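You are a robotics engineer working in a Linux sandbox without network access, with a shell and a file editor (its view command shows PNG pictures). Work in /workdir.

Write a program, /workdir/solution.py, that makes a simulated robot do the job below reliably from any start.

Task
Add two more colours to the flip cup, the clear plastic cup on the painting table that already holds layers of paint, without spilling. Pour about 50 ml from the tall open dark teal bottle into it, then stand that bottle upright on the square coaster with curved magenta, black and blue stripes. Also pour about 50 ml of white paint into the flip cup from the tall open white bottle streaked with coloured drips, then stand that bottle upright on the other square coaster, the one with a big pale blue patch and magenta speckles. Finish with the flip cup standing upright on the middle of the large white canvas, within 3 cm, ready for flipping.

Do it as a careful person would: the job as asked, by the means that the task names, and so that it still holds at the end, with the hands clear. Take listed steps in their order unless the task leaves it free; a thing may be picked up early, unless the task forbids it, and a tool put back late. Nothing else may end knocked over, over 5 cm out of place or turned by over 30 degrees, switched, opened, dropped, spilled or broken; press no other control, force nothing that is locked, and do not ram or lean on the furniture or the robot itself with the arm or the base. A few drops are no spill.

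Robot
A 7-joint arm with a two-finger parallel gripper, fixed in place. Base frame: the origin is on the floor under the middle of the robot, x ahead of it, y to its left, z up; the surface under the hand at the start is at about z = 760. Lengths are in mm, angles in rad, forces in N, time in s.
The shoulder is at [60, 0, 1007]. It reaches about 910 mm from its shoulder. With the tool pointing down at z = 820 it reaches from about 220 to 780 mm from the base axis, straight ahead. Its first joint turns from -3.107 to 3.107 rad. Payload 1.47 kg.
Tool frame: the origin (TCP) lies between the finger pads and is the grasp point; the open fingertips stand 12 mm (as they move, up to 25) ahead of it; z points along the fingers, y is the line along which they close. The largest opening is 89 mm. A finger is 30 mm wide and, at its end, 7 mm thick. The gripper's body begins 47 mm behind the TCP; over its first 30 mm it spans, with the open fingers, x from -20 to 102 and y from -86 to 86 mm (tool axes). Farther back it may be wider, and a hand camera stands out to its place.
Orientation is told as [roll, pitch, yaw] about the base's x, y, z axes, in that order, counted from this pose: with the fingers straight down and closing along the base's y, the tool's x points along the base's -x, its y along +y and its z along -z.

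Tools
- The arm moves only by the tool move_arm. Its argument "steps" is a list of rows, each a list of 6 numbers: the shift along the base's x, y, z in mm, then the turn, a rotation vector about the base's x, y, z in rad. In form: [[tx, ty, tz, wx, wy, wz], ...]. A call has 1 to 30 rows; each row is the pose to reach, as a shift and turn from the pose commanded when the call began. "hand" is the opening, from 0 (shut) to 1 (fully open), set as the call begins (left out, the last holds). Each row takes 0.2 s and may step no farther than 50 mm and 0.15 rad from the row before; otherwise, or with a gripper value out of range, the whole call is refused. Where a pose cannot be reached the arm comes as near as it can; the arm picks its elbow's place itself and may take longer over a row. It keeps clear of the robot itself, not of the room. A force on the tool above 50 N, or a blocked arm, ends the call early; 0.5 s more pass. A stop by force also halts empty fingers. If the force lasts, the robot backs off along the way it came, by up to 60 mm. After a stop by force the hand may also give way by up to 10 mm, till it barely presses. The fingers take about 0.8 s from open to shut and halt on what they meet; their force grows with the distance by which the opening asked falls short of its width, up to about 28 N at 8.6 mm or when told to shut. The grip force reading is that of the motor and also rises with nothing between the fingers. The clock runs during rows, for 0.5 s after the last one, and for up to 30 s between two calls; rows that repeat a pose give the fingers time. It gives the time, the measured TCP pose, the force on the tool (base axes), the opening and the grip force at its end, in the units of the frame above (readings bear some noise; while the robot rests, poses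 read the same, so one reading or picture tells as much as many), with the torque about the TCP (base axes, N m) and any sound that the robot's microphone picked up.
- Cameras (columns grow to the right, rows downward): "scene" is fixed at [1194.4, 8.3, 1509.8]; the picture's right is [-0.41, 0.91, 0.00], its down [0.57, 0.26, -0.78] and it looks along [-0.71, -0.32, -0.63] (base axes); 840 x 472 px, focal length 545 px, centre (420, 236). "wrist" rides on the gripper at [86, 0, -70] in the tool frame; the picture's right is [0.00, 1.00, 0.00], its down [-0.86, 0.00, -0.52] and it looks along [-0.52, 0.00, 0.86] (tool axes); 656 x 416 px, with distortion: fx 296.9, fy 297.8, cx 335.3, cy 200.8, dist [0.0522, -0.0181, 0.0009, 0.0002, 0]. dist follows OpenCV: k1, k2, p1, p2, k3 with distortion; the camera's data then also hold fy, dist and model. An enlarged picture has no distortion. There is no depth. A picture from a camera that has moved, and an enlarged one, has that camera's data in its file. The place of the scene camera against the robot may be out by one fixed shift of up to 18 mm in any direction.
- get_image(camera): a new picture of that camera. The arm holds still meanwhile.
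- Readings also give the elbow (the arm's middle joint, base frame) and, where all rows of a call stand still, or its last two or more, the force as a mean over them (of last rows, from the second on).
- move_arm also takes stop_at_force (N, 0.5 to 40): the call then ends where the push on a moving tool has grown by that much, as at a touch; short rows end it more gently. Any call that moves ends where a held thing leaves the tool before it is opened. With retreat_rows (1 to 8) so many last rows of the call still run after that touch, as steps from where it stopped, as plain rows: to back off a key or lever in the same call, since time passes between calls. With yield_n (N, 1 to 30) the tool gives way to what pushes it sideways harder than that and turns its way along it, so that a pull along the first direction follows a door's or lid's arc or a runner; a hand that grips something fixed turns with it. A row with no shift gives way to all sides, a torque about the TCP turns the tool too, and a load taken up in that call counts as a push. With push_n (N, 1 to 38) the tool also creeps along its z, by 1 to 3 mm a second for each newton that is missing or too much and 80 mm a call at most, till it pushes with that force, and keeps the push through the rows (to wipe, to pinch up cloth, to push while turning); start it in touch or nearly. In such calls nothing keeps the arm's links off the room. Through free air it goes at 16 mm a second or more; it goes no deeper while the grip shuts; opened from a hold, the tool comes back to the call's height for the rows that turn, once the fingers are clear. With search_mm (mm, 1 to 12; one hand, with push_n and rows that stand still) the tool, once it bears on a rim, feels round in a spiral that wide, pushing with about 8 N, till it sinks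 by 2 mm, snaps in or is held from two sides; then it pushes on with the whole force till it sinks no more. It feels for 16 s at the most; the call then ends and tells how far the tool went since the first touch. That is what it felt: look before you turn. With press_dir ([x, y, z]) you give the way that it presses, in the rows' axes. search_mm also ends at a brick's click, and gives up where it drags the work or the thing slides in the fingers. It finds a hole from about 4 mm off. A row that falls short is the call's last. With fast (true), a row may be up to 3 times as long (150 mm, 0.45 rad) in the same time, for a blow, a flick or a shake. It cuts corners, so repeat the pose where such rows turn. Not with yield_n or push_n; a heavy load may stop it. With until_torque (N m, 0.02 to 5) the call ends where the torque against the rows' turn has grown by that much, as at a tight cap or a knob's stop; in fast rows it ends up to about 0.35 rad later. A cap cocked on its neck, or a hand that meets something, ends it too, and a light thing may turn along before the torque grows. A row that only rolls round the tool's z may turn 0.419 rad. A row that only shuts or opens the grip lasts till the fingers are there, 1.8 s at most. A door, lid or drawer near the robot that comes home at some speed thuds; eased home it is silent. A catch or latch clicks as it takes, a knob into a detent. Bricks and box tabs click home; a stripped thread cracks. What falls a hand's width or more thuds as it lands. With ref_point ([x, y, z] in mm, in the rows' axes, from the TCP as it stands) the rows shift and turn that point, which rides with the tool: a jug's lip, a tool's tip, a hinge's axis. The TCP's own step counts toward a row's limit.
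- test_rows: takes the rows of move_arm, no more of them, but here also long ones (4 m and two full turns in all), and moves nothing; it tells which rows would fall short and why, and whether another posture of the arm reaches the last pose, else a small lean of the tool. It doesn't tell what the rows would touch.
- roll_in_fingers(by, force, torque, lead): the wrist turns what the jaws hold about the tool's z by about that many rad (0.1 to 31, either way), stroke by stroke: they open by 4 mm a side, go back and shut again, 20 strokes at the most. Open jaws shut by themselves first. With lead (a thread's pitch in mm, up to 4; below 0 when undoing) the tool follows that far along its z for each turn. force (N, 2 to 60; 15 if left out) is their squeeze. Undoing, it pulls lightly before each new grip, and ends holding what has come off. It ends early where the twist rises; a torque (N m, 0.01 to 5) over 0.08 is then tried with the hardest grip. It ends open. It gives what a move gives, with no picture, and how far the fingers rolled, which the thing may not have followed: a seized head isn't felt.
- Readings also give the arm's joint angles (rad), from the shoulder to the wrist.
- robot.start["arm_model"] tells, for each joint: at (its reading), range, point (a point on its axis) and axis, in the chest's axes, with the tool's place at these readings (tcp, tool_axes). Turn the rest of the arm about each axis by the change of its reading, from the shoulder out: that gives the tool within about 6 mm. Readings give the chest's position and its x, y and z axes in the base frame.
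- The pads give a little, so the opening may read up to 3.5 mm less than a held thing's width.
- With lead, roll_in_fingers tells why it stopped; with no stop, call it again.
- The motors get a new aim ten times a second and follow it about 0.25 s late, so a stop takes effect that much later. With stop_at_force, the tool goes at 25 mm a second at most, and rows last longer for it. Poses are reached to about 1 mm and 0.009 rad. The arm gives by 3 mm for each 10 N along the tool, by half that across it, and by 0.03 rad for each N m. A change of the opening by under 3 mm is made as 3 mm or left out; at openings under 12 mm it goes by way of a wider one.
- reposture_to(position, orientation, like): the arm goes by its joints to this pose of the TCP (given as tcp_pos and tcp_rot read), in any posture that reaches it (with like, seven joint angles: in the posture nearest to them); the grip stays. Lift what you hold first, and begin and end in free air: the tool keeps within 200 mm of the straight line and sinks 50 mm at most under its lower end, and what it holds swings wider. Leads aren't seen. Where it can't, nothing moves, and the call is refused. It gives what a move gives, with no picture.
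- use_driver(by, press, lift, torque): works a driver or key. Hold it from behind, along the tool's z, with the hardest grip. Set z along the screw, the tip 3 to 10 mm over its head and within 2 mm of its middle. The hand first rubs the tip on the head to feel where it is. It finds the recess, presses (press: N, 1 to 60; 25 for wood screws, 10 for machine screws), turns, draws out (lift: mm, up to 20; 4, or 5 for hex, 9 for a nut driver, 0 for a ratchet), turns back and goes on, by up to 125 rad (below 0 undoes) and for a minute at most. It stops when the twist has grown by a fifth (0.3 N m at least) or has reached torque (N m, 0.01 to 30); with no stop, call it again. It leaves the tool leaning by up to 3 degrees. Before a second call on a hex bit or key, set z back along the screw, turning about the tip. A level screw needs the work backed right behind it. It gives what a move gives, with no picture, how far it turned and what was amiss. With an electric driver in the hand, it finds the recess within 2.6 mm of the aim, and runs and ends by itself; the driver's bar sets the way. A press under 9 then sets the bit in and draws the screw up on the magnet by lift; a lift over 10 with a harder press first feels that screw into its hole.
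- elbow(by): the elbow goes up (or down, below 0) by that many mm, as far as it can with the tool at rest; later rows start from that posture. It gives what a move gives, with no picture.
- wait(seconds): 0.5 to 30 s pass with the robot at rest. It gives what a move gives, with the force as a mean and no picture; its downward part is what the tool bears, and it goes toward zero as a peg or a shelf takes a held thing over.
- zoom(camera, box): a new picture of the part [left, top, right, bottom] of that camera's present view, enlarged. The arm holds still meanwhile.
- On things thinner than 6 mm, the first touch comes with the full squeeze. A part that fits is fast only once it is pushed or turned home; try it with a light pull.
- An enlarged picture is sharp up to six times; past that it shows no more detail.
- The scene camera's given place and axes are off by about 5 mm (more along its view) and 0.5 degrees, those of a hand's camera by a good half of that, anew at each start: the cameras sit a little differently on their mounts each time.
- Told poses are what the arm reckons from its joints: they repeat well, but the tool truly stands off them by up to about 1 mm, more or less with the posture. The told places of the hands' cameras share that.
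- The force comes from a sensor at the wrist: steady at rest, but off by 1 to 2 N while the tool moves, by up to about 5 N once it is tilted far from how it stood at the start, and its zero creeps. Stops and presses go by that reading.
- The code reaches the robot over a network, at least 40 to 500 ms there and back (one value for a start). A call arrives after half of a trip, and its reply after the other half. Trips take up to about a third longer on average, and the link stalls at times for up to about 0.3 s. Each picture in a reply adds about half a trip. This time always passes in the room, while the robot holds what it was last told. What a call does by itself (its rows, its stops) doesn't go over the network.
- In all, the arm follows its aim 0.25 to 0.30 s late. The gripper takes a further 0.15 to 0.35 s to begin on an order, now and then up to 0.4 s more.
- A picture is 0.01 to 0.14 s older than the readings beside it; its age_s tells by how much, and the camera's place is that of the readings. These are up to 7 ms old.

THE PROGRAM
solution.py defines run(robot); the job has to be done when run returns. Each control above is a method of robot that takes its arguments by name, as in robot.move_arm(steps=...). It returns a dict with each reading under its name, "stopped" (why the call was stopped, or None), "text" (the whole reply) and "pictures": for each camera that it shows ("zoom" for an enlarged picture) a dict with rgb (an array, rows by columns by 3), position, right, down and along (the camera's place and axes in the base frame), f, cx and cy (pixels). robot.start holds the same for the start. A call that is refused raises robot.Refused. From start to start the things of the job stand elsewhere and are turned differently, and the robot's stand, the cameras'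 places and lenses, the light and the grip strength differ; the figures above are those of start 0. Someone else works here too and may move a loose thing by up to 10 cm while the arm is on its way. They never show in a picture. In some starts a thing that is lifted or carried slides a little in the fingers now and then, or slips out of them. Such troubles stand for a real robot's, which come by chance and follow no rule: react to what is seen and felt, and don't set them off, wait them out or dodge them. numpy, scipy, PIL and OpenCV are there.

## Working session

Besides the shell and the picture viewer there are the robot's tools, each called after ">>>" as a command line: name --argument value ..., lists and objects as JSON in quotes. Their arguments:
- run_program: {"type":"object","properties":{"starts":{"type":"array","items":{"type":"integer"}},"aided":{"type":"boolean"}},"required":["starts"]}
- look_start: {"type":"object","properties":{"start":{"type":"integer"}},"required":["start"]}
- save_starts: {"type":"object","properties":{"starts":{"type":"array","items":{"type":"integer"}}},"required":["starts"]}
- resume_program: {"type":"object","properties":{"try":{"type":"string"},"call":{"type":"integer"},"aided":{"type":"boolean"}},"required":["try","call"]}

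Start 0 reads:
clock: 0.0
tcp_pos: [447.3, 34.7, 1192.4]
tcp_rot: [0.0, -0.002, 0.0]
wrist_force: [0.0, 0.0, 0.0]
moment: [0.0, 0.0, 0.0]
gripper_width: 88.8
grasp_force: 0.1
joint angles: [1.504, -0.527, -0.939, 1.59, -0.436, 1.854, -2.637]
elbow: [94.2, -122.8, 1276.2]
chest position: [0.1, -0.1, 1006.9]
chest axes: [[1.0, 0.0004, 0.0], [-0.0004, 1.0, 0.0], [0.0, 0.0, 1.0]]
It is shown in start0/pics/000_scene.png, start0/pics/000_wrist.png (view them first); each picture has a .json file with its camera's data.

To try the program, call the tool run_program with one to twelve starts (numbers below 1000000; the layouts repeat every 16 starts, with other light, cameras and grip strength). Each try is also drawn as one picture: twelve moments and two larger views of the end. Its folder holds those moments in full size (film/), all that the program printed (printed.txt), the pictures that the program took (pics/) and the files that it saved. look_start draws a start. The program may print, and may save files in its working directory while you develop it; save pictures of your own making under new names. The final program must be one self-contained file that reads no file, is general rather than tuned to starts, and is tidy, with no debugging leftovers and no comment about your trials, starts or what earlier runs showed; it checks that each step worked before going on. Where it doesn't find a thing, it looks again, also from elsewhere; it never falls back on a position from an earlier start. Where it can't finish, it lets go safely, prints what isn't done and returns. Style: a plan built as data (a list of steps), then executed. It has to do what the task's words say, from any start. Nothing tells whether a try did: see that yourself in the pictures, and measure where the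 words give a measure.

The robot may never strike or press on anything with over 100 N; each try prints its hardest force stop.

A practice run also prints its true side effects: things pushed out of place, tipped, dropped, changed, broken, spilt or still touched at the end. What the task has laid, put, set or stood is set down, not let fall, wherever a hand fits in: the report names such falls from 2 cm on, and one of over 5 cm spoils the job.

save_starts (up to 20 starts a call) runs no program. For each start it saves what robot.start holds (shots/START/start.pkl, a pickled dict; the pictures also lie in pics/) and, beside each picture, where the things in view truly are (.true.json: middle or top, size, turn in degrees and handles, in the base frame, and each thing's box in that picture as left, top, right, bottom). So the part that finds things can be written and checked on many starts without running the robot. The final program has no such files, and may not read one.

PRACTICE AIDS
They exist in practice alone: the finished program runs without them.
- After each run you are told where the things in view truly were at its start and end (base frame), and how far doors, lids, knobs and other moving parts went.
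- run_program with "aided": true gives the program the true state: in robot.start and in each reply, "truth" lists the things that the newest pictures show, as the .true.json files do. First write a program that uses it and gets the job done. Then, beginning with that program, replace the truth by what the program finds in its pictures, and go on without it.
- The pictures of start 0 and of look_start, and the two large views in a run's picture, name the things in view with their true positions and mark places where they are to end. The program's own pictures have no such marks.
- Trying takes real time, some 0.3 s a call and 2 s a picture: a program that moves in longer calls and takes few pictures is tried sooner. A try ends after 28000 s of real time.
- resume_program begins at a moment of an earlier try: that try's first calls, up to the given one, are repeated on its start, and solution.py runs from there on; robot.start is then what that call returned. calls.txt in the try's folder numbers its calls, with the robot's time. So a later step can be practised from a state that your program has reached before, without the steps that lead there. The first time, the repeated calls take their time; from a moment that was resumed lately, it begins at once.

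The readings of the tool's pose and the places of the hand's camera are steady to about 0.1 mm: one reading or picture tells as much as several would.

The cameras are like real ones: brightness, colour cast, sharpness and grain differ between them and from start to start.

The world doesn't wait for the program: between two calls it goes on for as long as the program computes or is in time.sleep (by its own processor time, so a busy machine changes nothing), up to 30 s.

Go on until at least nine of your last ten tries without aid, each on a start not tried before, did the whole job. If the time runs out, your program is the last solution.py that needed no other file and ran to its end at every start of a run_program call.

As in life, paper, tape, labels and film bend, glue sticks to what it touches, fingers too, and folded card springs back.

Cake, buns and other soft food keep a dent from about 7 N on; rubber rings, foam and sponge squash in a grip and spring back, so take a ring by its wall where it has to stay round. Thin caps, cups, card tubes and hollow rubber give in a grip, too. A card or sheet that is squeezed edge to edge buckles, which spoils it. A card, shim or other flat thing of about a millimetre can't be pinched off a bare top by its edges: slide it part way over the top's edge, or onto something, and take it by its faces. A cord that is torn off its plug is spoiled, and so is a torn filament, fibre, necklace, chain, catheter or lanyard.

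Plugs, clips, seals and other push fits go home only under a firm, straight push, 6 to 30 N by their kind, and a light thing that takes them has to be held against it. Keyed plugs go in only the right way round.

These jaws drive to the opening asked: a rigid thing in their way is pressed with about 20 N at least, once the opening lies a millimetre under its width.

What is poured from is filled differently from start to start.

```bash
cd /workdir; ls -laR . | head -50; cat start0/pics/*.json; nproc; free -g; python3 -c "import numpy, scipy, cv2, PIL, sys; print(sys.version, numpy.__version__, scipy.__version__, cv2.__version__, PIL.__version__)"; pip list 2>/dev/null
```

```text
.:
total 16
drwxr-xr-x  4 agent agent 4096 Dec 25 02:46 .
drwxr-xr-x 22 root  root  4096 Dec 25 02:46 ..
drwxr-xr-x  2 agent agent 4096 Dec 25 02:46 pics
drwxr-xr-x  3 agent agent 4096 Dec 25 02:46 start0

./pics:
total 8
drwxr-xr-x 2 agent agent 4096 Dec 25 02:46 .
drwxr-xr-x 4 agent agent 4096 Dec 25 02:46 ..

./start0:
total 12
drwxr-xr-x 3 agent agent 4096 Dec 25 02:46 .
drwxr-xr-x 4 agent agent 4096 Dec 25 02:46 ..
drwxr-xr-x 2 agent agent 4096 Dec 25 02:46 pics

./start0/pics:
total 1036
drwxr-xr-x 2 agent agent   4096 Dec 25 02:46 .
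drwxr-xr-x 3 agent agent   4096 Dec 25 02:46 ..
-rw-r--r-- 1 agent agent    194 Jan  1  1970 000_scene.json
-rw-r--r-- 1 agent agent 625424 Jan  1  1970 000_scene.png
-rw-r--r-- 1 agent agent    270 Jan  1  1970 000_wrist.json
-rw-r--r-- 1 agent agent 414084 Jan  1  1970 000_wrist.png
{"position": [1194.4, 8.3, 1509.8], "right": [-0.4066, 0.9136, 0.0], "down": [0.5748, 0.2558, -0.7773], "along": [-0.7102, -0.316, -0.6291], "f": 544.6, "cx": 420.0, "cy": 236.0, "age_s": 0.087}{"position": [360.7, 34.8, 1262.7], "right": [-0.0002, 1.0, 0.0017], "down": [0.8552, -0.0007, 0.5184], "along": [0.5184, 0.0017, -0.8552], "f": 296.9, "cx": 335.3, "cy": 200.8, "fy": 297.8, "dist": [0.0522, -0.0181, 0.0009, 0.0002, 0], "model": "radial", "age_s": 0.09}2
               total        used        free      shared  buff/cache   available
Mem:               3           0           3           0           0           3
Swap:              0           0           0
3.13.15 (main, Aug  5 2026, 12:25:43) [GCC 15.3.0] 2.3.5 1.16.1 4.12.0 12.3.0
```

View /workdir/start0/pics/000_scene.png

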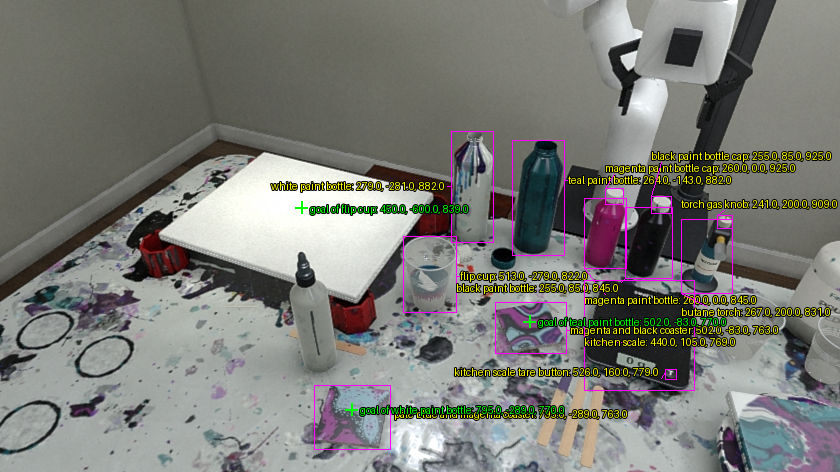

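View /workdir/start0/pics/000_wrist.png

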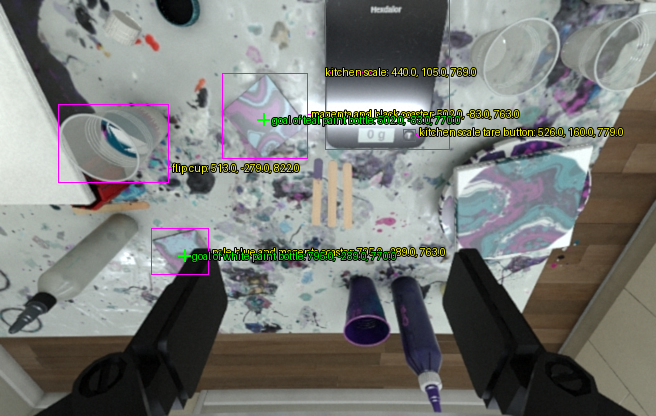

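>>> save_starts --starts '[0,1,2,3,4,5,6,7,8,9,10,11,12,13,14,15]'

```text
shots/0: start.pkl, pics/000_scene.true.json, pics/000_wrist.true.json
shots/1: start.pkl, pics/000_scene.true.json, pics/000_wrist.true.json
shots/2: start.pkl, pics/000_scene.true.json, pics/000_wrist.true.json
shots/3: start.pkl, pics/000_scene.true.json, pics/000_wrist.true.json
shots/4: start.pkl, pics/000_scene.true.json, pics/000_wrist.true.json
shots/5: start.pkl, pics/000_scene.true.json, pics/000_wrist.true.json
shots/6: start.pkl, pics/000_scene.true.json, pics/000_wrist.true.json
shots/7: start.pkl, pics/000_scene.true.json, pics/000_wrist.true.json
shots/8: start.pkl, pics/000_scene.true.json, pics/000_wrist.true.json
shots/9: start.pkl, pics/000_scene.true.json, pics/000_wrist.true.json
shots/10: start.pkl, pics/000_scene.true.json, pics/000_wrist.true.json
shots/11: start.pkl, pics/000_scene.true.json, pics/000_wrist.true.json
shots/12: start.pkl, pics/000_scene.true.json, pics/000_wrist.true.json
shots/13: start.pkl, pics/000_scene.true.json, pics/000_wrist.true.json
shots/14: start.pkl, pics/000_scene.true.json, pics/000_wrist.true.json
shots/15: start.pkl, pics/000_scene.true.json, pics/000_wrist.true.json
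```

```bash
cd /workdir; ls -R shots/0; cat shots/0/pics/000_scene.true.json; echo; cat shots/0/pics/000_wrist.true.json; python3 -c "
import pickle
d=pickle.load(open('shots/0/start.pkl','rb'))
for k,v in d.items():
    if k=='pictures':
        for c,p in v.items(): print(c,{a:(b.shape if a=='rgb' else b) for a,b in p.items()})
    else: print(k,v)
"
```

```text
shots/0:
pics
start.pkl

shots/0/pics:
000_scene.json
000_scene.png
000_scene.true.json
000_wrist.json
000_wrist.png
000_wrist.true.json
{"time_s": 0.0, "things": [{"name": "teal paint bottle", "centre": [264.0, -143.0, 882.0], "size": [80.0, 80.0, 245.0], "yaw": 3.0, "tilt": 0, "foot_top_z": [760.0, 1005.0], "box": [512, 140, 564, 255]}, {"name": "flip cup", "centre": [513.0, -279.0, 822.0], "size": [92.0, 89.0, 124.0], "yaw": -119.0, "tilt": 0, "foot_top_z": [760.0, 884.0], "box": [403, 236, 456, 312]}, {"name": "magenta and black coaster", "centre": [502.0, -83.0, 763.0], "size": [100.0, 100.0, 7.0], "yaw": -144.0, "tilt": 0, "foot_top_z": [760.0, 767.0], "box": [495, 302, 566, 353]}, {"name": "white paint bottle", "centre": [279.0, -281.0, 882.0], "size": [80.0, 80.0, 245.0], "yaw": 90.0, "tilt": 0, "foot_top_z": [760.0, 1005.0], "box": [451, 131, 493, 242]}, {"name": "pale blue and magenta coaster", "centre": [795.0, -289.0, 763.0], "size": [100.0, 100.0, 7.0], "yaw": -163.0, "tilt": 0, "foot_top_z": [760.0, 767.0], "box": [314, 385, 390, 449]}, {"name": "large canvas face", "top": [450.0, -600.0, 839.0], "size": [400.0, 300.0], "yaw": 90.0}, {"name": "magenta paint bottle cap", "centre": [260.0, 0.0, 925.0], "size": [32.0, 31.0, 17.0], "yaw": 90.0, "tilt": 0, "foot_top_z": [916.0, 933.0], "box": [605, 188, 623, 204]}, {"name": "black paint bottle cap", "centre": [255.0, 85.0, 925.0], "size": [32.0, 31.0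, 17.0], "yaw": 90.0, "tilt": 0, "foot_top_z": [916.0, 933.0], "box": [651, 196, 671, 213]}, {"name": "torch gas knob", "centre": [241.0, 200.0, 909.0], "handles": [[241.0, 200.0, 910.0]], "moves": "turns", "axis": [0.0, 0.0, 1.0], "pivot": [241.0, 200.0, 902.0], "now": 0.0, "shut_open": [0.0, 120.0], "box": [717, 215, 732, 228]}, {"name": "magenta paint bottle", "centre": [260.0, 0.0, 845.0], "size": [58.0, 58.0, 170.0], "yaw": 90.0, "tilt": 0, "foot_top_z": [760.0, 930.0], "box": [584, 198, 626, 268]}, {"name": "black paint bottle", "centre": [255.0, 85.0, 845.0], "size": [58.0, 58.0, 170.0], "yaw": 90.0, "tilt": 0, "foot_top_z": [760.0, 930.0], "box": [625, 207, 672, 278]}, {"name": "kitchen scale", "centre": [440.0, 105.0, 769.0], "size": [170.0, 220.0, 18.0], "yaw": 90.0, "tilt": 0, "foot_top_z": [760.0, 778.0], "box": [584, 280, 694, 390]}, {"name": "kitchen scale tare button", "centre": [526.0, 160.0, 779.0], "handles": [[526.0, 160.0, 781.0]], "moves": "slides", "axis": [0.0, 0.0, -1.0], "now": -0.0, "shut_open": [0.0, 2.0], "box": [665, 369, 676, 379]}, {"name": "butane torch", "centre": [267.0, 200.0, 831.0], "size": [68.0, 112.0, 142.0], "yaw": 90.0, "tilt": 0, "foot_top_z": [760.0, 902.0], "box": [681, 219, 732, 293]}]}
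{"time_s": 0.0, "things": [{"name": "teal paint bottle", "centre": [264.0, -143.0, 882.0], "size": [80.0, 80.0, 245.0], "yaw": 3.0, "tilt": 0, "foot_top_z": [760.0, 1005.0]}, {"name": "flip cup", "centre": [513.0, -279.0, 822.0], "size": [92.0, 89.0, 124.0], "yaw": -119.0, "tilt": 0, "foot_top_z": [760.0, 884.0], "box": [58, 104, 168, 182]}, {"name": "magenta and black coaster", "centre": [502.0, -83.0, 763.0], "size": [100.0, 100.0, 7.0], "yaw": -144.0, "tilt": 0, "foot_top_z": [760.0, 767.0], "box": [222, 73, 307, 158]}, {"name": "white paint bottle", "centre": [279.0, -281.0, 882.0], "size": [80.0, 80.0, 245.0], "yaw": 90.0, "tilt": 0, "foot_top_z": [760.0, 1005.0]}, {"name": "pale blue and magenta coaster", "centre": [795.0, -289.0, 763.0], "size": [100.0, 100.0, 7.0], "yaw": -163.0, "tilt": 0, "foot_top_z": [760.0, 767.0], "box": [151, 228, 208, 274]}, {"name": "large canvas face", "top": [450.0, -600.0, 839.0], "size": [400.0, 300.0], "yaw": 90.0}, {"name": "magenta paint bottle cap", "centre": [260.0, 0.0, 925.0], "size": [32.0, 31.0, 17.0], "yaw": 90.0, "tilt": 0, "foot_top_z": [916.0, 933.0]}, {"name": "black paint bottle cap", "centre": [255.0, 85.0, 925.0], "size": [32.0, 31.0, 17.0], "yaw": 90.0, "tilt": 0, "foot_top_z": [916.0, 933.0]}, {"name": "torch gas knob", "centre": [241.0, 200.0, 909.0], "handles": [[241.0, 200.0, 910.0]], "moves": "turns", "axis": [0.0, 0.0, 1.0], "pivot": [241.0, 200.0, 902.0], "now": 0.0, "shut_open": [0.0, 120.0]}, {"name": "magenta paint bottle", "centre": [260.0, 0.0, 845.0], "size": [58.0, 58.0, 170.0], "yaw": 90.0, "tilt": 0, "foot_top_z": [760.0, 930.0]}, {"name": "black paint bottle", "centre": [255.0, 85.0, 845.0], "size": [58.0, 58.0, 170.0], "yaw": 90.0, "tilt": 0, "foot_top_z": [760.0, 930.0]}, {"name": "kitchen scale",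 "centre": [440.0, 105.0, 769.0], "size": [170.0, 220.0, 18.0], "yaw": 90.0, "tilt": 0, "foot_top_z": [760.0, 778.0], "box": [325, -10, 449, 149]}, {"name": "kitchen scale tare button", "centre": [526.0, 160.0, 779.0], "handles": [[526.0, 160.0, 781.0]], "moves": "slides", "axis": [0.0, 0.0, -1.0], "now": -0.0, "shut_open": [0.0, 2.0], "box": [403, 129, 415, 141]}, {"name": "butane torch", "centre": [267.0, 200.0, 831.0], "size": [68.0, 112.0, 142.0], "yaw": 90.0, "tilt": 0, "foot_top_z": [760.0, 902.0]}]}stopped None
text clock: 0.0
tcp_pos: [447.3, 34.7, 1192.4]
tcp_rot: [0.0, -0.002, 0.0]
wrist_force: [0.0, 0.0, 0.0]
moment: [0.0, 0.0, 0.0]
gripper_width: 88.8
grasp_force: 0.1
joint angles: [1.504, -0.527, -0.939, 1.59, -0.436, 1.854, -2.637]
elbow: [94.2, -122.8, 1276.2]
chest position: [0.1, -0.1, 1006.9]
chest axes: [[1.0, 0.0004, 0.0], [-0.0004, 1.0, 0.0], [0.0, 0.0, 1.0]]
clock 0.0
tcp_pos [447.3, 34.7, 1192.4]
tcp_rot [0.0, -0.002, 0.0]
wrist_force [0.0, 0.0, 0.0]
moment [0.0, 0.0, 0.0]
gripper_width 88.8
grasp_force 0.1
joint angles [1.504, -0.527, -0.939, 1.59, -0.436, 1.854, -2.637]
elbow [94.2, -122.8, 1276.2]
chest position [0.1, -0.1, 1006.9]
chest axes [[1.0, 0.0004, 0.0], [-0.0004, 1.0, 0.0], [0.0, 0.0, 1.0]]
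scene {'position': array([1194.4,    8.3, 1509.8]), 'right': array([-0.4066,  0.9136,  0.    ]), 'down': array([ 0.5748,  0.2558, -0.7773]), 'along': array([-0.7102, -0.316 , -0.6291]), 'f': 544.6, 'cx': 420.0, 'cy': 236.0, 'age_s': 0.087, 'rgb': (472, 840, 3)}
wrist {'position': array([ 360.7,   34.8, 1262.7]), 'right': array([-2.0e-04,  1.0e+00,  1.7e-03]), 'down': array([ 8.552e-01, -7.000e-04,  5.184e-01]), 'along': array([ 0.5184,  0.0017, -0.8552]), 'f': 296.9, 'cx': 335.3, 'cy': 200.8, 'fy': 297.8, 'dist': array([ 0.0522, -0.0181,  0.0009,  0.0002,  0.    ]), 'model': 'radial', 'age_s': 0.09, 'rgb': (416, 656, 3)}
arm_model {'at': [1.50378, -0.52779, -0.93899, 1.59034, -0.43703, 1.85371, -2.63632], 'range': [[-3.05433, 3.05433], [-2.02458, 2.05949], [-3.05433, 3.05433], [-0.05236, 3.15905], [-3.05433, 3.05433], [-1.65806, 3.10669], [-3.05433, 3.05433]], 'point': [[60.0, 0.0, 0.0], [60.0, 0.0, 0.0], [50.1, -147.2, 253.1], [94.2, -123.3, 268.8], [380.5, -2.4, 432.2], [380.5, -2.4, 432.2], [447.1, 34.5, 335.3]], 'axis': [[0.0, 0.0, 1.0], [-0.9978, 0.067, 0.0], [-0.0337, -0.5024, 0.864], [-0.5426, 0.7352, 0.4064], [0.8398, 0.4648, 0.2805], [-0.4842, 0.8749, 0.0], [0.0013, 0.0007, -1.0]], 'slides': [False, False, False, False, False, False, False], 'tcp': [447.3, 34.6, 185.5], 'tool_axes': [[-1.0, -0.0003, -0.0013], [-0.0003, 1.0, 0.0007], [0.0013, 0.0007, -1.0]]}
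```

```bash
cd /workdir; cat > tr.py <<'E'
import json,pickle,numpy as np
for s in range(16):
    t=json.load(open(f'shots/{s}/pics/000_scene.true.json'))['things']
    d=pickle.load(open(f'shots/{s}/start.pkl','rb'))
    print('==',s,d['tcp_pos'],d['tcp_rot'],d['chest position'],d['scene']['position'],d['scene']['along'],d['scene']['f'],d['joint angles'])
    for x in t:
        if any(k in x['name'] for k in ['cap','knob','button']): continue
        print('   ',x['name'],x.get('centre',x.get('top')),x['size'],x['yaw'])
E
python3 tr.py
python3 -c "
from PIL import Image
for k in range(4):
    im=Image.new('RGB',(1680,944))
    for i in range(4):
        im.paste(Image.open(f'shots/{k*4+i}/pics/000_scene.png'),((i%2)*840,(i//2)*472))
    im.save(f'pics/m{k}.png')
"
```

```text
Traceback (most recent call last):
  File "/workdir/tr.py", line 5, in <module>
    print('==',s,d['tcp_pos'],d['tcp_rot'],d['chest position'],d['scene']['position'],d['scene']['along'],d['scene']['f'],d['joint angles'])
                                                               ~^^^^^^^^^
KeyError: 'scene'
```

View /workdir/pics/m0.png

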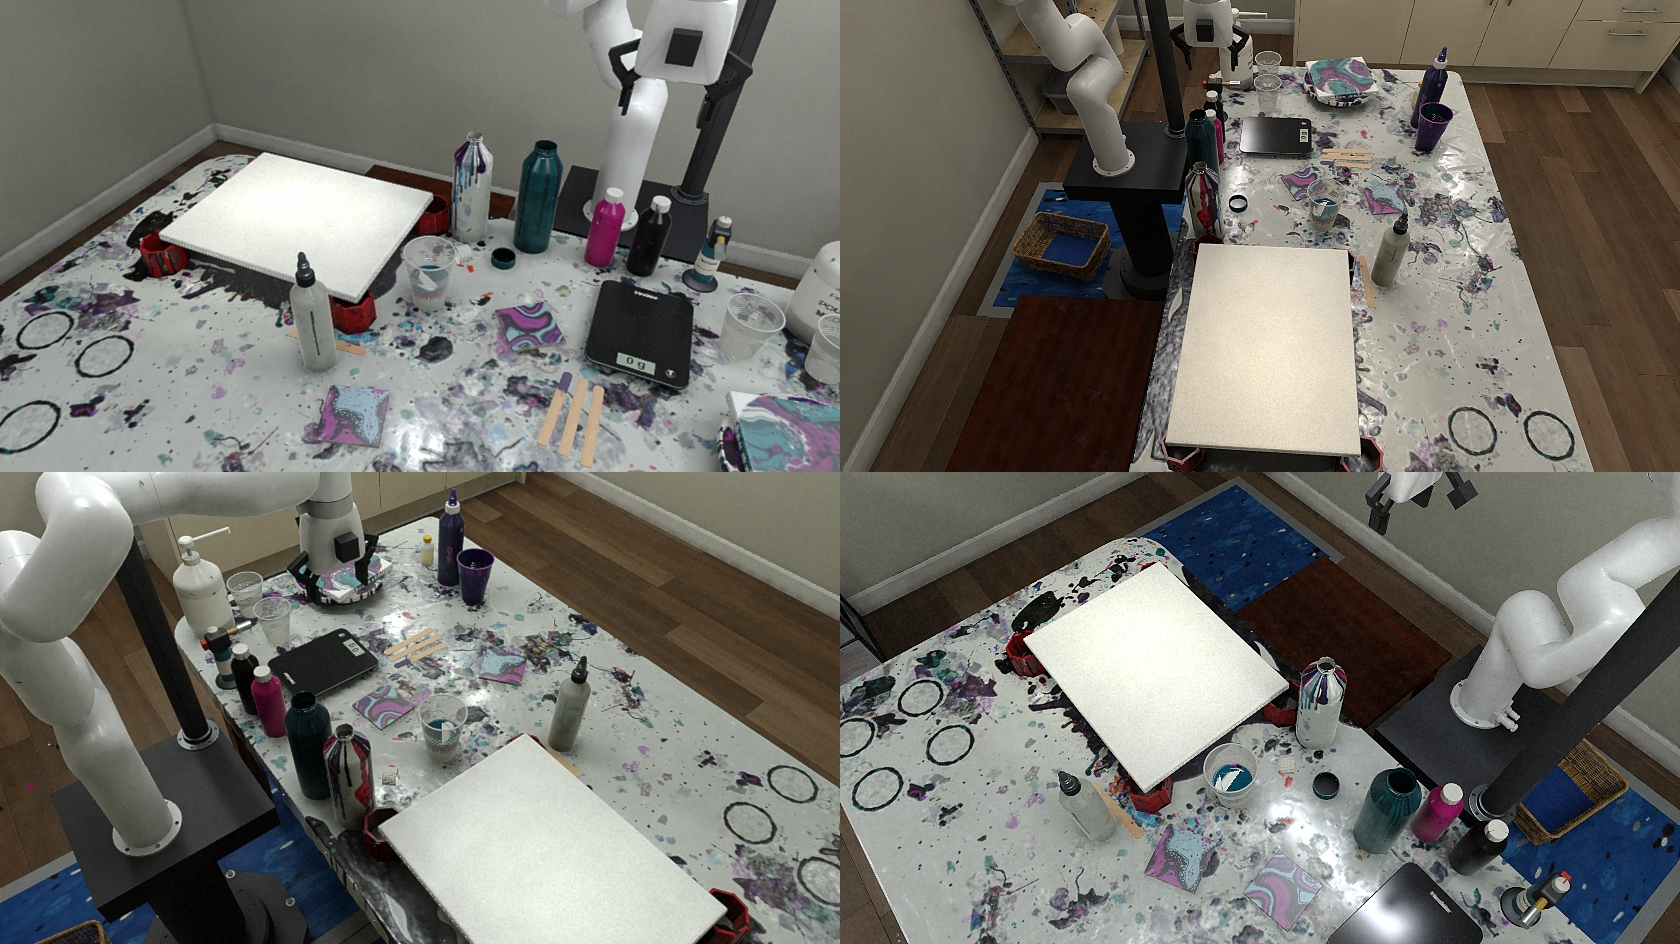

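```bash
cd /workdir; sed -i "s/d\['scene'\]/d['pictures']['scene']/g" tr.py; python3 tr.py
```

```text
== 0 [447.3, 34.7, 1192.4] [0.0, -0.002, 0.0] [0.1, -0.1, 1006.9] [1194.4    8.3 1509.8] [-0.7102 -0.316  -0.6291] 544.6 [1.504, -0.527, -0.939, 1.59, -0.436, 1.854, -2.637]
    teal paint bottle [264.0, -143.0, 882.0] [80.0, 80.0, 245.0] 3.0
    flip cup [513.0, -279.0, 822.0] [92.0, 89.0, 124.0] -119.0
    magenta and black coaster [502.0, -83.0, 763.0] [100.0, 100.0, 7.0] -144.0
    white paint bottle [279.0, -281.0, 882.0] [80.0, 80.0, 245.0] 90.0
    pale blue and magenta coaster [795.0, -289.0, 763.0] [100.0, 100.0, 7.0] -163.0
    large canvas face [450.0, -600.0, 839.0] [400.0, 300.0] 90.0
    magenta paint bottle [260.0, 0.0, 845.0] [58.0, 58.0, 170.0] 90.0
    black paint bottle [255.0, 85.0, 845.0] [58.0, 58.0, 170.0] 90.0
    kitchen scale [440.0, 105.0, 769.0] [170.0, 220.0, 18.0] 90.0
    butane torch [267.0, 200.0, 831.0] [68.0, 112.0, 142.0] 90.0
== 1 [147.8, 345.7, 1147.5] [0.0, 0.0, 0.0] [0.1, -0.1, 1007.1] [1110.3  515.  1741.8] [-0.6104 -0.0323 -0.7914] 475.9 [1.306, -0.37, 0.014, 1.888, 0.005, 1.623, -1.824]
    teal paint bottle [149.0, 298.0, 882.0] [80.0, 80.0, 245.0] -78.0
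    flip cup [280.0, 626.0, 822.0] [92.0, 89.0, 124.0] 161.0
    magenta and black coaster [138.0, 577.0, 763.0] [100.0, 100.0, 7.0] -152.0
    white paint bottle [331.0, 329.0, 882.0] [80.0, 80.0, 245.0] -180.0
    pale blue and magenta coaster [188.0, 804.0, 763.0] [100.0, 100.0, 7.0] -172.0
    large canvas face [650.0, 500.0, 839.0] [400.0, 300.0] 180.0
    magenta paint bottle [50.0, 310.0, 845.0] [58.0, 58.0, 170.0] -180.0
    black paint bottle [-35.0, 305.0, 845.0] [58.0, 58.0, 170.0] -180.0
    butane torch [-150.0, 317.0, 831.0] [68.0, 112.0, 142.0] 180.0
    plastic riser [418.0, 342.0, 791.0] [86.0, 85.0, 62.0] 180.0
== 2 [81.0, 454.6, 1116.1] [0.0, 0.0, 0.0] [-0.0, 0.1, 1006.9] [ 863.1   41.6 1730.1] [-0.5438  0.4091 -0.7327] 599.6 [1.513, -0.066, 0.01, 1.686, 0.002, 1.522, -1.618]
    teal paint bottle [183.0, 309.0, 882.0] [80.0, 80.0, 245.0] -180.0
    flip cup [262.0, 554.0, 822.0] [92.0, 89.0, 124.0] -36.0
    magenta and black coaster [86.0, 530.0, 763.0] [100.0, 100.0, 7.0] 6.0
    white paint bottle [281.0, 329.0, 882.0] [80.0, 80.0, 245.0] -180.0
    pale blue and magenta coaster [153.0, 829.0, 763.0] [100.0, 100.0, 7.0] -143.0
    large canvas face [600.0, 500.0, 839.0] [400.0, 300.0] 180.0
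    magenta paint bottle [0.0, 310.0, 845.0] [58.0, 58.0, 170.0] -180.0
    black paint bottle [-85.0, 305.0, 845.0] [58.0, 58.0, 170.0] -180.0
    kitchen scale [-105.0, 490.0, 769.0] [170.0, 220.0, 18.0] 180.0Traceback (most recent call last):
  File "/workdir/tr.py", line 8, in <module>
    print('   ',x['name'],x.get('centre',x.get('top')),x['size'],x['yaw'])
                                                       ~^^^^^^^^
KeyError: 'size'
```

View /workdir/pics/m1.png

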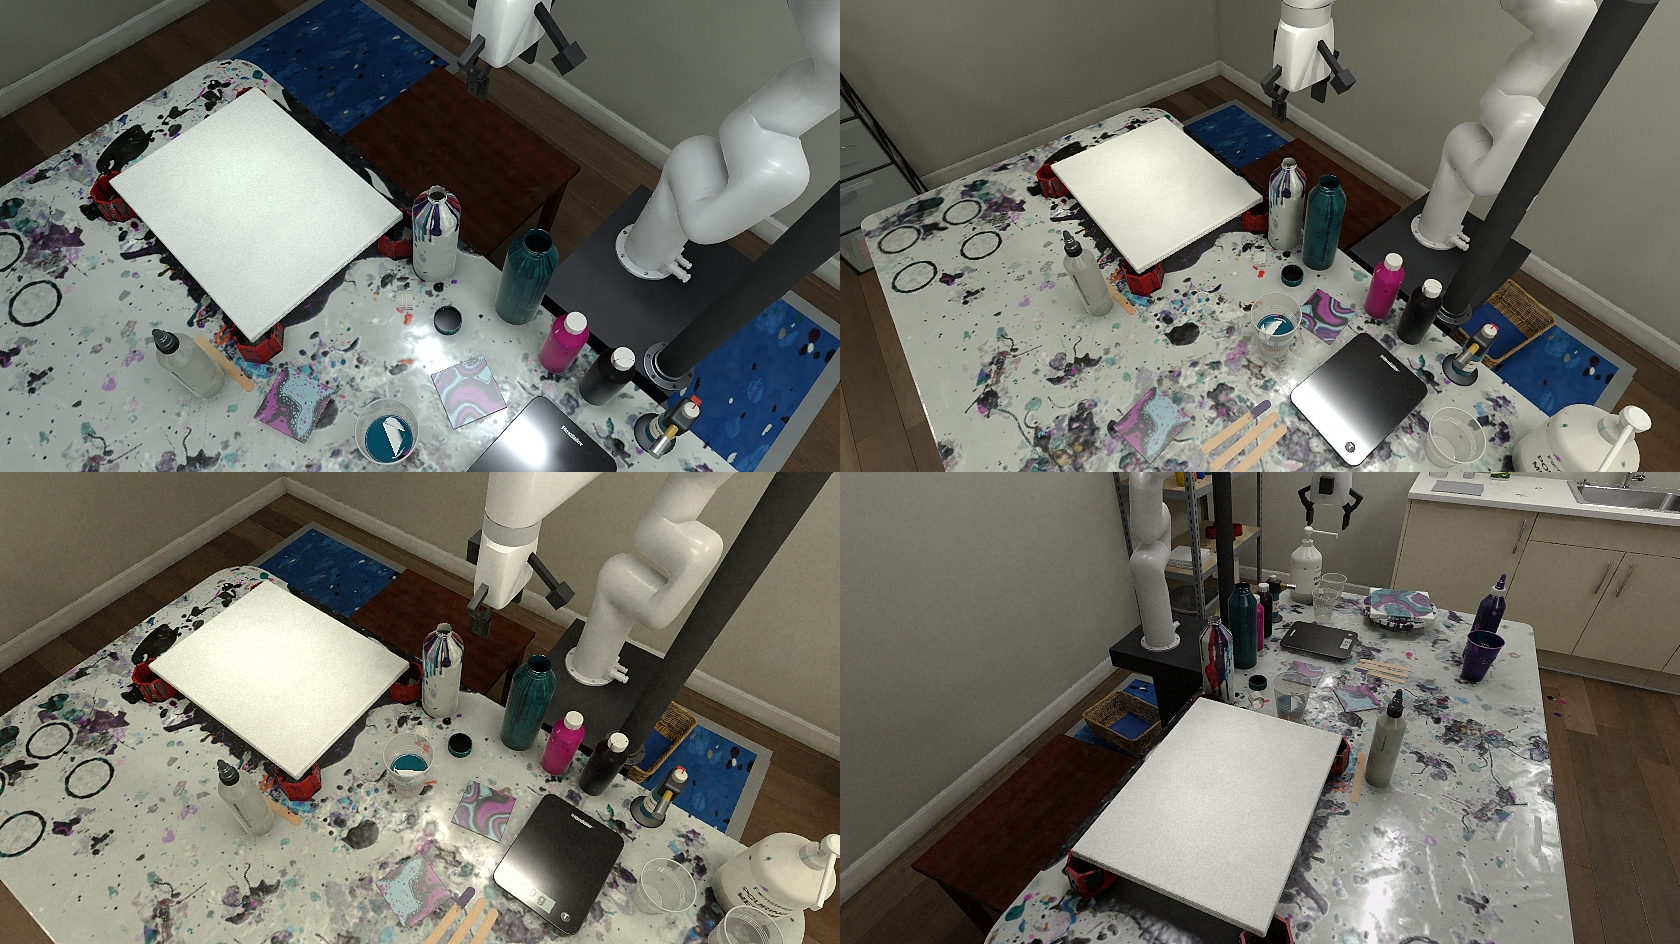

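View /workdir/pics/m2.png

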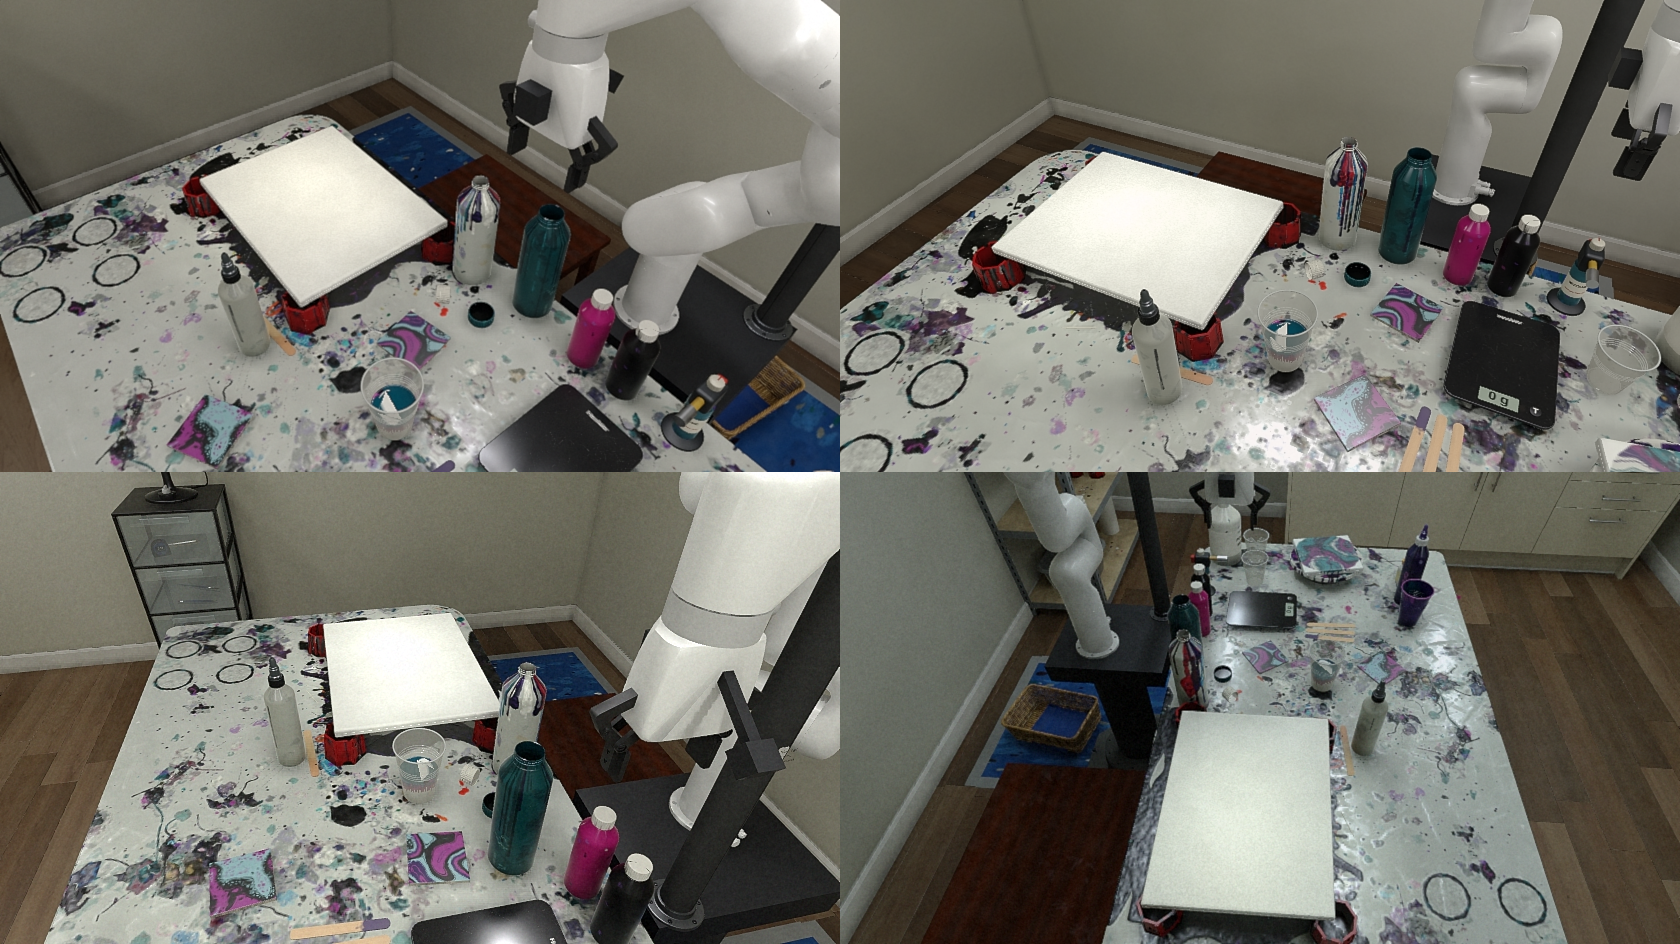

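View /workdir/pics/m3.png

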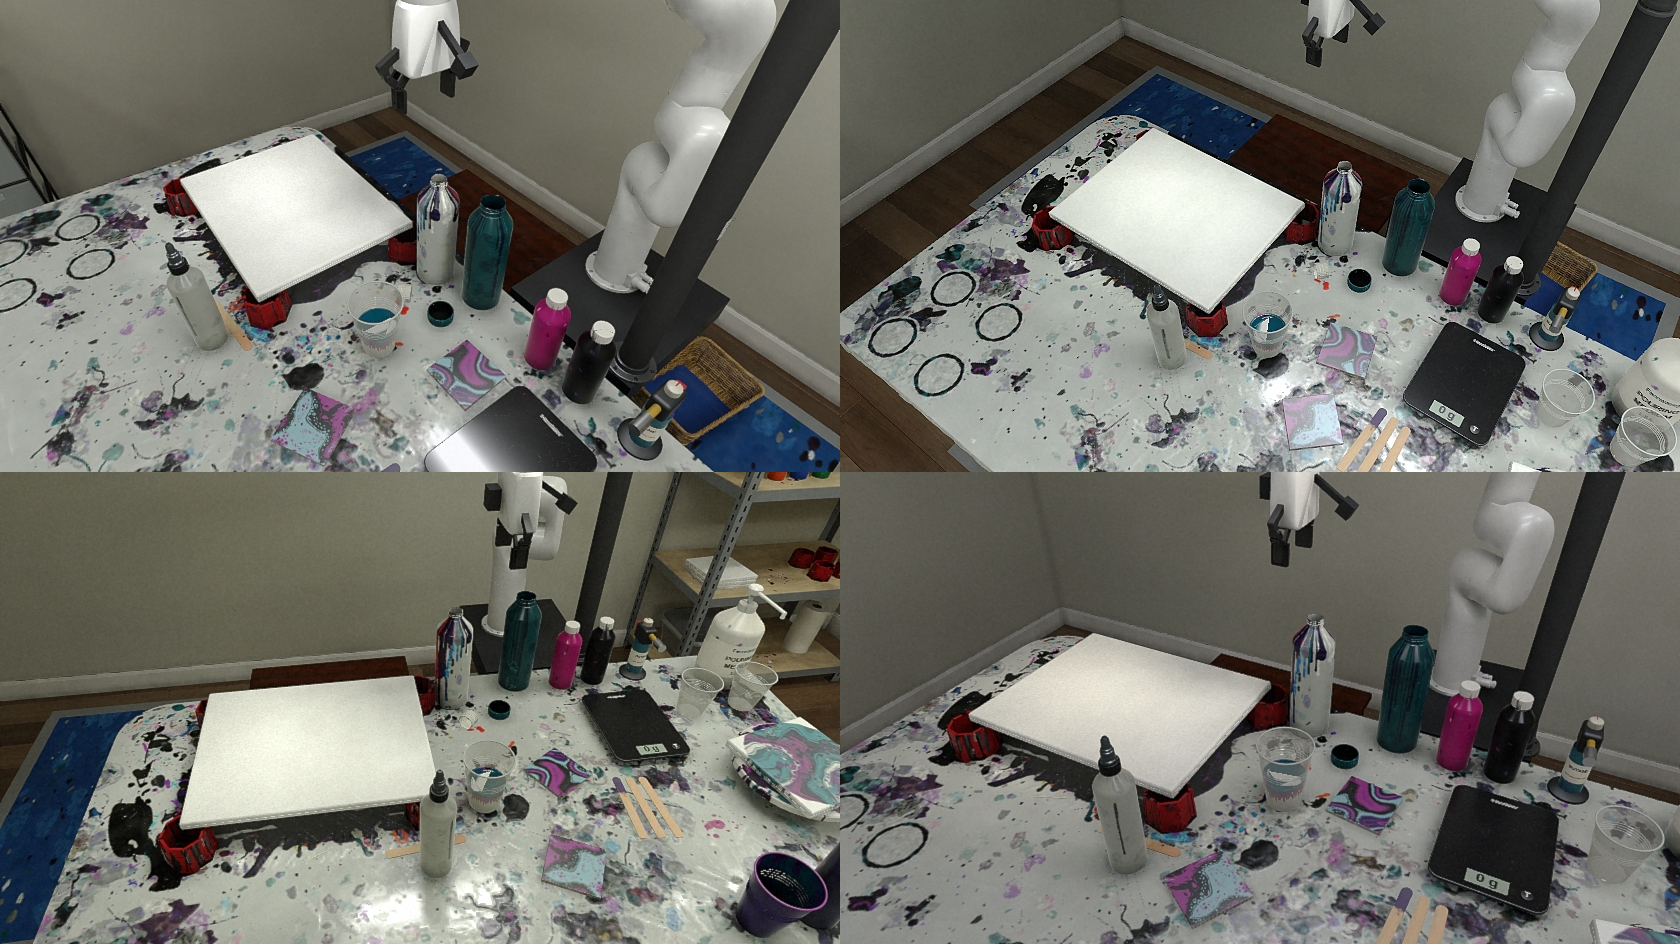

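```bash
cd /workdir; cat > tr.py <<'E'
import json,pickle,numpy as np
for s in range(16):
    t=json.load(open(f'shots/{s}/pics/000_scene.true.json'))['things']
    d=pickle.load(open(f'shots/{s}/start.pkl','rb'))
    T={x['name']:x for x in t}
    c=T['large canvas face']
    a=np.radians(c['yaw']-90); R=np.array([[np.cos(a),np.sin(a)],[-np.sin(a),np.cos(a)]])
    f=lambda p:(R@np.array(p[:2])).round().astype(int).tolist()
    print('==',s,'yaw',c['yaw'],'canvas',f(c['top']),c['top'][2],'tcp',f(d['tcp_pos']),d['tcp_pos'][2],d['tcp_rot'],'cam',f(d['pictures']['scene']['position']),d['pictures']['scene']['position'][2],d['pictures']['scene']['f'],d['pictures']['wrist']['f'],d['joint angles'], d['chest position'][2])
    print('    ',' | '.join(f"{k.split()[0]} {f(T[k]['centre'])} {T[k]['yaw']-c['yaw']+90:.0f}" for k in ['teal paint bottle','white paint bottle','flip cup','magenta and black coaster','pale blue and magenta coaster','magenta paint bottle']), T['flip cup']['size'],T['teal paint bottle']['size'])
E
python3 tr.py; python3 - <<'E'
import json
names={}
for s in range(16):
  for c in ['scene','wrist']:
    for x in json.load(open(f'/workdir/shots/{s}/pics/000_{c}.true.json'))['things']:
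        names.setdefault(x['name'],(s,x))
for k,v in names.items(): print(k,v[0],v[1].get('centre'),v[1].get('size'))
E
```

```text
== 0 yaw 90.0 canvas [450, -600] 839.0 tcp [447, 35] 1192.4 [0.0, -0.002, 0.0] cam [1194, 8] 1509.8 544.6 296.9 [1.504, -0.527, -0.939, 1.59, -0.436, 1.854, -2.637] 1006.9
     teal [264, -143] 3 | white [279, -281] 90 | flip [513, -279] -119 | magenta [502, -83] -144 | pale [795, -289] -163 | magenta [260, 0] 90 [92.0, 89.0, 124.0] [80.0, 80.0, 245.0]
== 1 yaw 180.0 canvas [500, -650] 839.0 tcp [346, -148] 1147.5 [0.0, 0.0, 0.0] cam [515, -1110] 1741.8 475.9 296.9 [1.306, -0.37, 0.014, 1.888, 0.005, 1.623, -1.824] 1007.1
     teal [298, -149] -168 | white [329, -331] -270 | flip [626, -280] 71 | magenta [577, -138] -242 | pale [804, -188] -262 | magenta [310, -50] -270 [92.0, 89.0, 124.0] [80.0, 80.0, 245.0]
== 2 yaw 180.0 canvas [500, -600] 839.0 tcp [455, -81] 1116.1 [0.0, 0.0, 0.0] cam [42, -863] 1730.1 599.6 296.9 [1.513, -0.066, 0.01, 1.686, 0.002, 1.522, -1.618] 1006.9
     teal [309, -183] -270 | white [329, -281] -270 | flip [554, -262] -126 | magenta [530, -86] -84 | pale [829, -153] -233 | magenta [310, 0] -270 [92.0, 89.0, 124.0] [80.0, 80.0, 245.0]
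== 3 yaw 180.0 canvas [500, -550] 839.0 tcp [139, -288] 1182.9 [0.0, 0.0, 0.0] cam [767, 106] 1753.1 549.7 296.9 [0.963, -0.637, -0.23, 1.95, -0.141, 1.813, -2.398] 1006.9
teal paint bottle 0 [264.0, -143.0, 882.0] [80.0, 80.0, 245.0]
flip cup 0 [513.0, -279.0, 822.0] [92.0, 89.0, 124.0]
magenta and black coaster 0 [502.0, -83.0, 763.0] [100.0, 100.0, 7.0]
white paint bottle 0 [279.0, -281.0, 882.0] [80.0, 80.0, 245.0]
pale blue and magenta coaster 0 [795.0, -289.0, 763.0] [100.0, 100.0, 7.0]
large canvas face 0 None [400.0, 300.0]
magenta paint bottle cap 0 [260.0, 0.0, 925.0] [32.0, 31.0, 17.0]
black paint bottle cap 0 [255.0, 85.0, 925.0] [32.0, 31.0, 17.0]
torch gas knob 0 [241.0, 200.0, 909.0] None
magenta paint bottle 0 [260.0, 0.0, 845.0] [58.0, 58.0, 170.0]
black paint bottle 0 [255.0, 85.0, 845.0] [58.0, 58.0, 170.0]
kitchen scale 0 [440.0, 105.0, 769.0] [170.0, 220.0, 18.0]
kitchen scale tare button 0 [526.0, 160.0, 779.0] None
butane torch 0 [267.0, 200.0, 831.0] [68.0, 112.0, 142.0]
teal paint bottle cap 1 [230.0, 396.0, 770.0] [52.0, 51.0, 20.0]
white paint bottle cap 1 [311.0, 425.0, 778.0] [36.0, 36.0, 27.0]
plastic riser 1 [418.0, 342.0, 791.0] [86.0, 85.0, 62.0]
torch igniter 2 [-200.0, 265.0, 883.0] None
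pouring medium pump 7 [-400.0, 361.0, 1004.0] None
mixing cup 7 [-265.0, 455.0, 808.0] [84.0, 82.0, 95.0]
large canvas 15 [600.0, 500.0, 830.0] [457.0, 356.0, 17.0]Traceback (most recent call last):
  File "/workdir/tr.py", line 10, in <module>
    print('    ',' | '.join(f"{k.split()[0]} {f(T[k]['centre'])} {T[k]['yaw']-c['yaw']+90:.0f}" for k in ['teal paint bottle','white paint bottle','flip cup','magenta and black coaster','pale blue and magenta coaster','magenta paint bottle']), T['flip cup']['size'],T['teal paint bottle']['size'])
                 ~~~~~~~~~~^^^^^^^^^^^^^^^^^^^^^^^^^^^^^^^^^^^^^^^^^^^^^^^^^^^^^^^^^^^^^^^^^^^^^^^^^^^^^^^^^^^^^^^^^^^^^^^^^^^^^^^^^^^^^^^^^^^^^^^^^^^^^^^^^^^^^^^^^^^^^^^^^^^^^^^^^^^^^^^^^^^^^^^^^^^^^^^^^^^^^^^^^^^^^^^^^^^^^^^^^^^^^^^^^^^^^^^
  File "/workdir/tr.py", line 10, in <genexpr>
    print('    ',' | '.join(f"{k.split()[0]} {f(T[k]['centre'])} {T[k]['yaw']-c['yaw']+90:.0f}" for k in ['teal paint bottle','white paint bottle','flip cup','magenta and black coaster','pale blue and magenta coaster','magenta paint bottle']), T['flip cup']['size'],T['teal paint bottle']['size'])
                                                ~^^^
KeyError: 'magenta paint bottle'
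```

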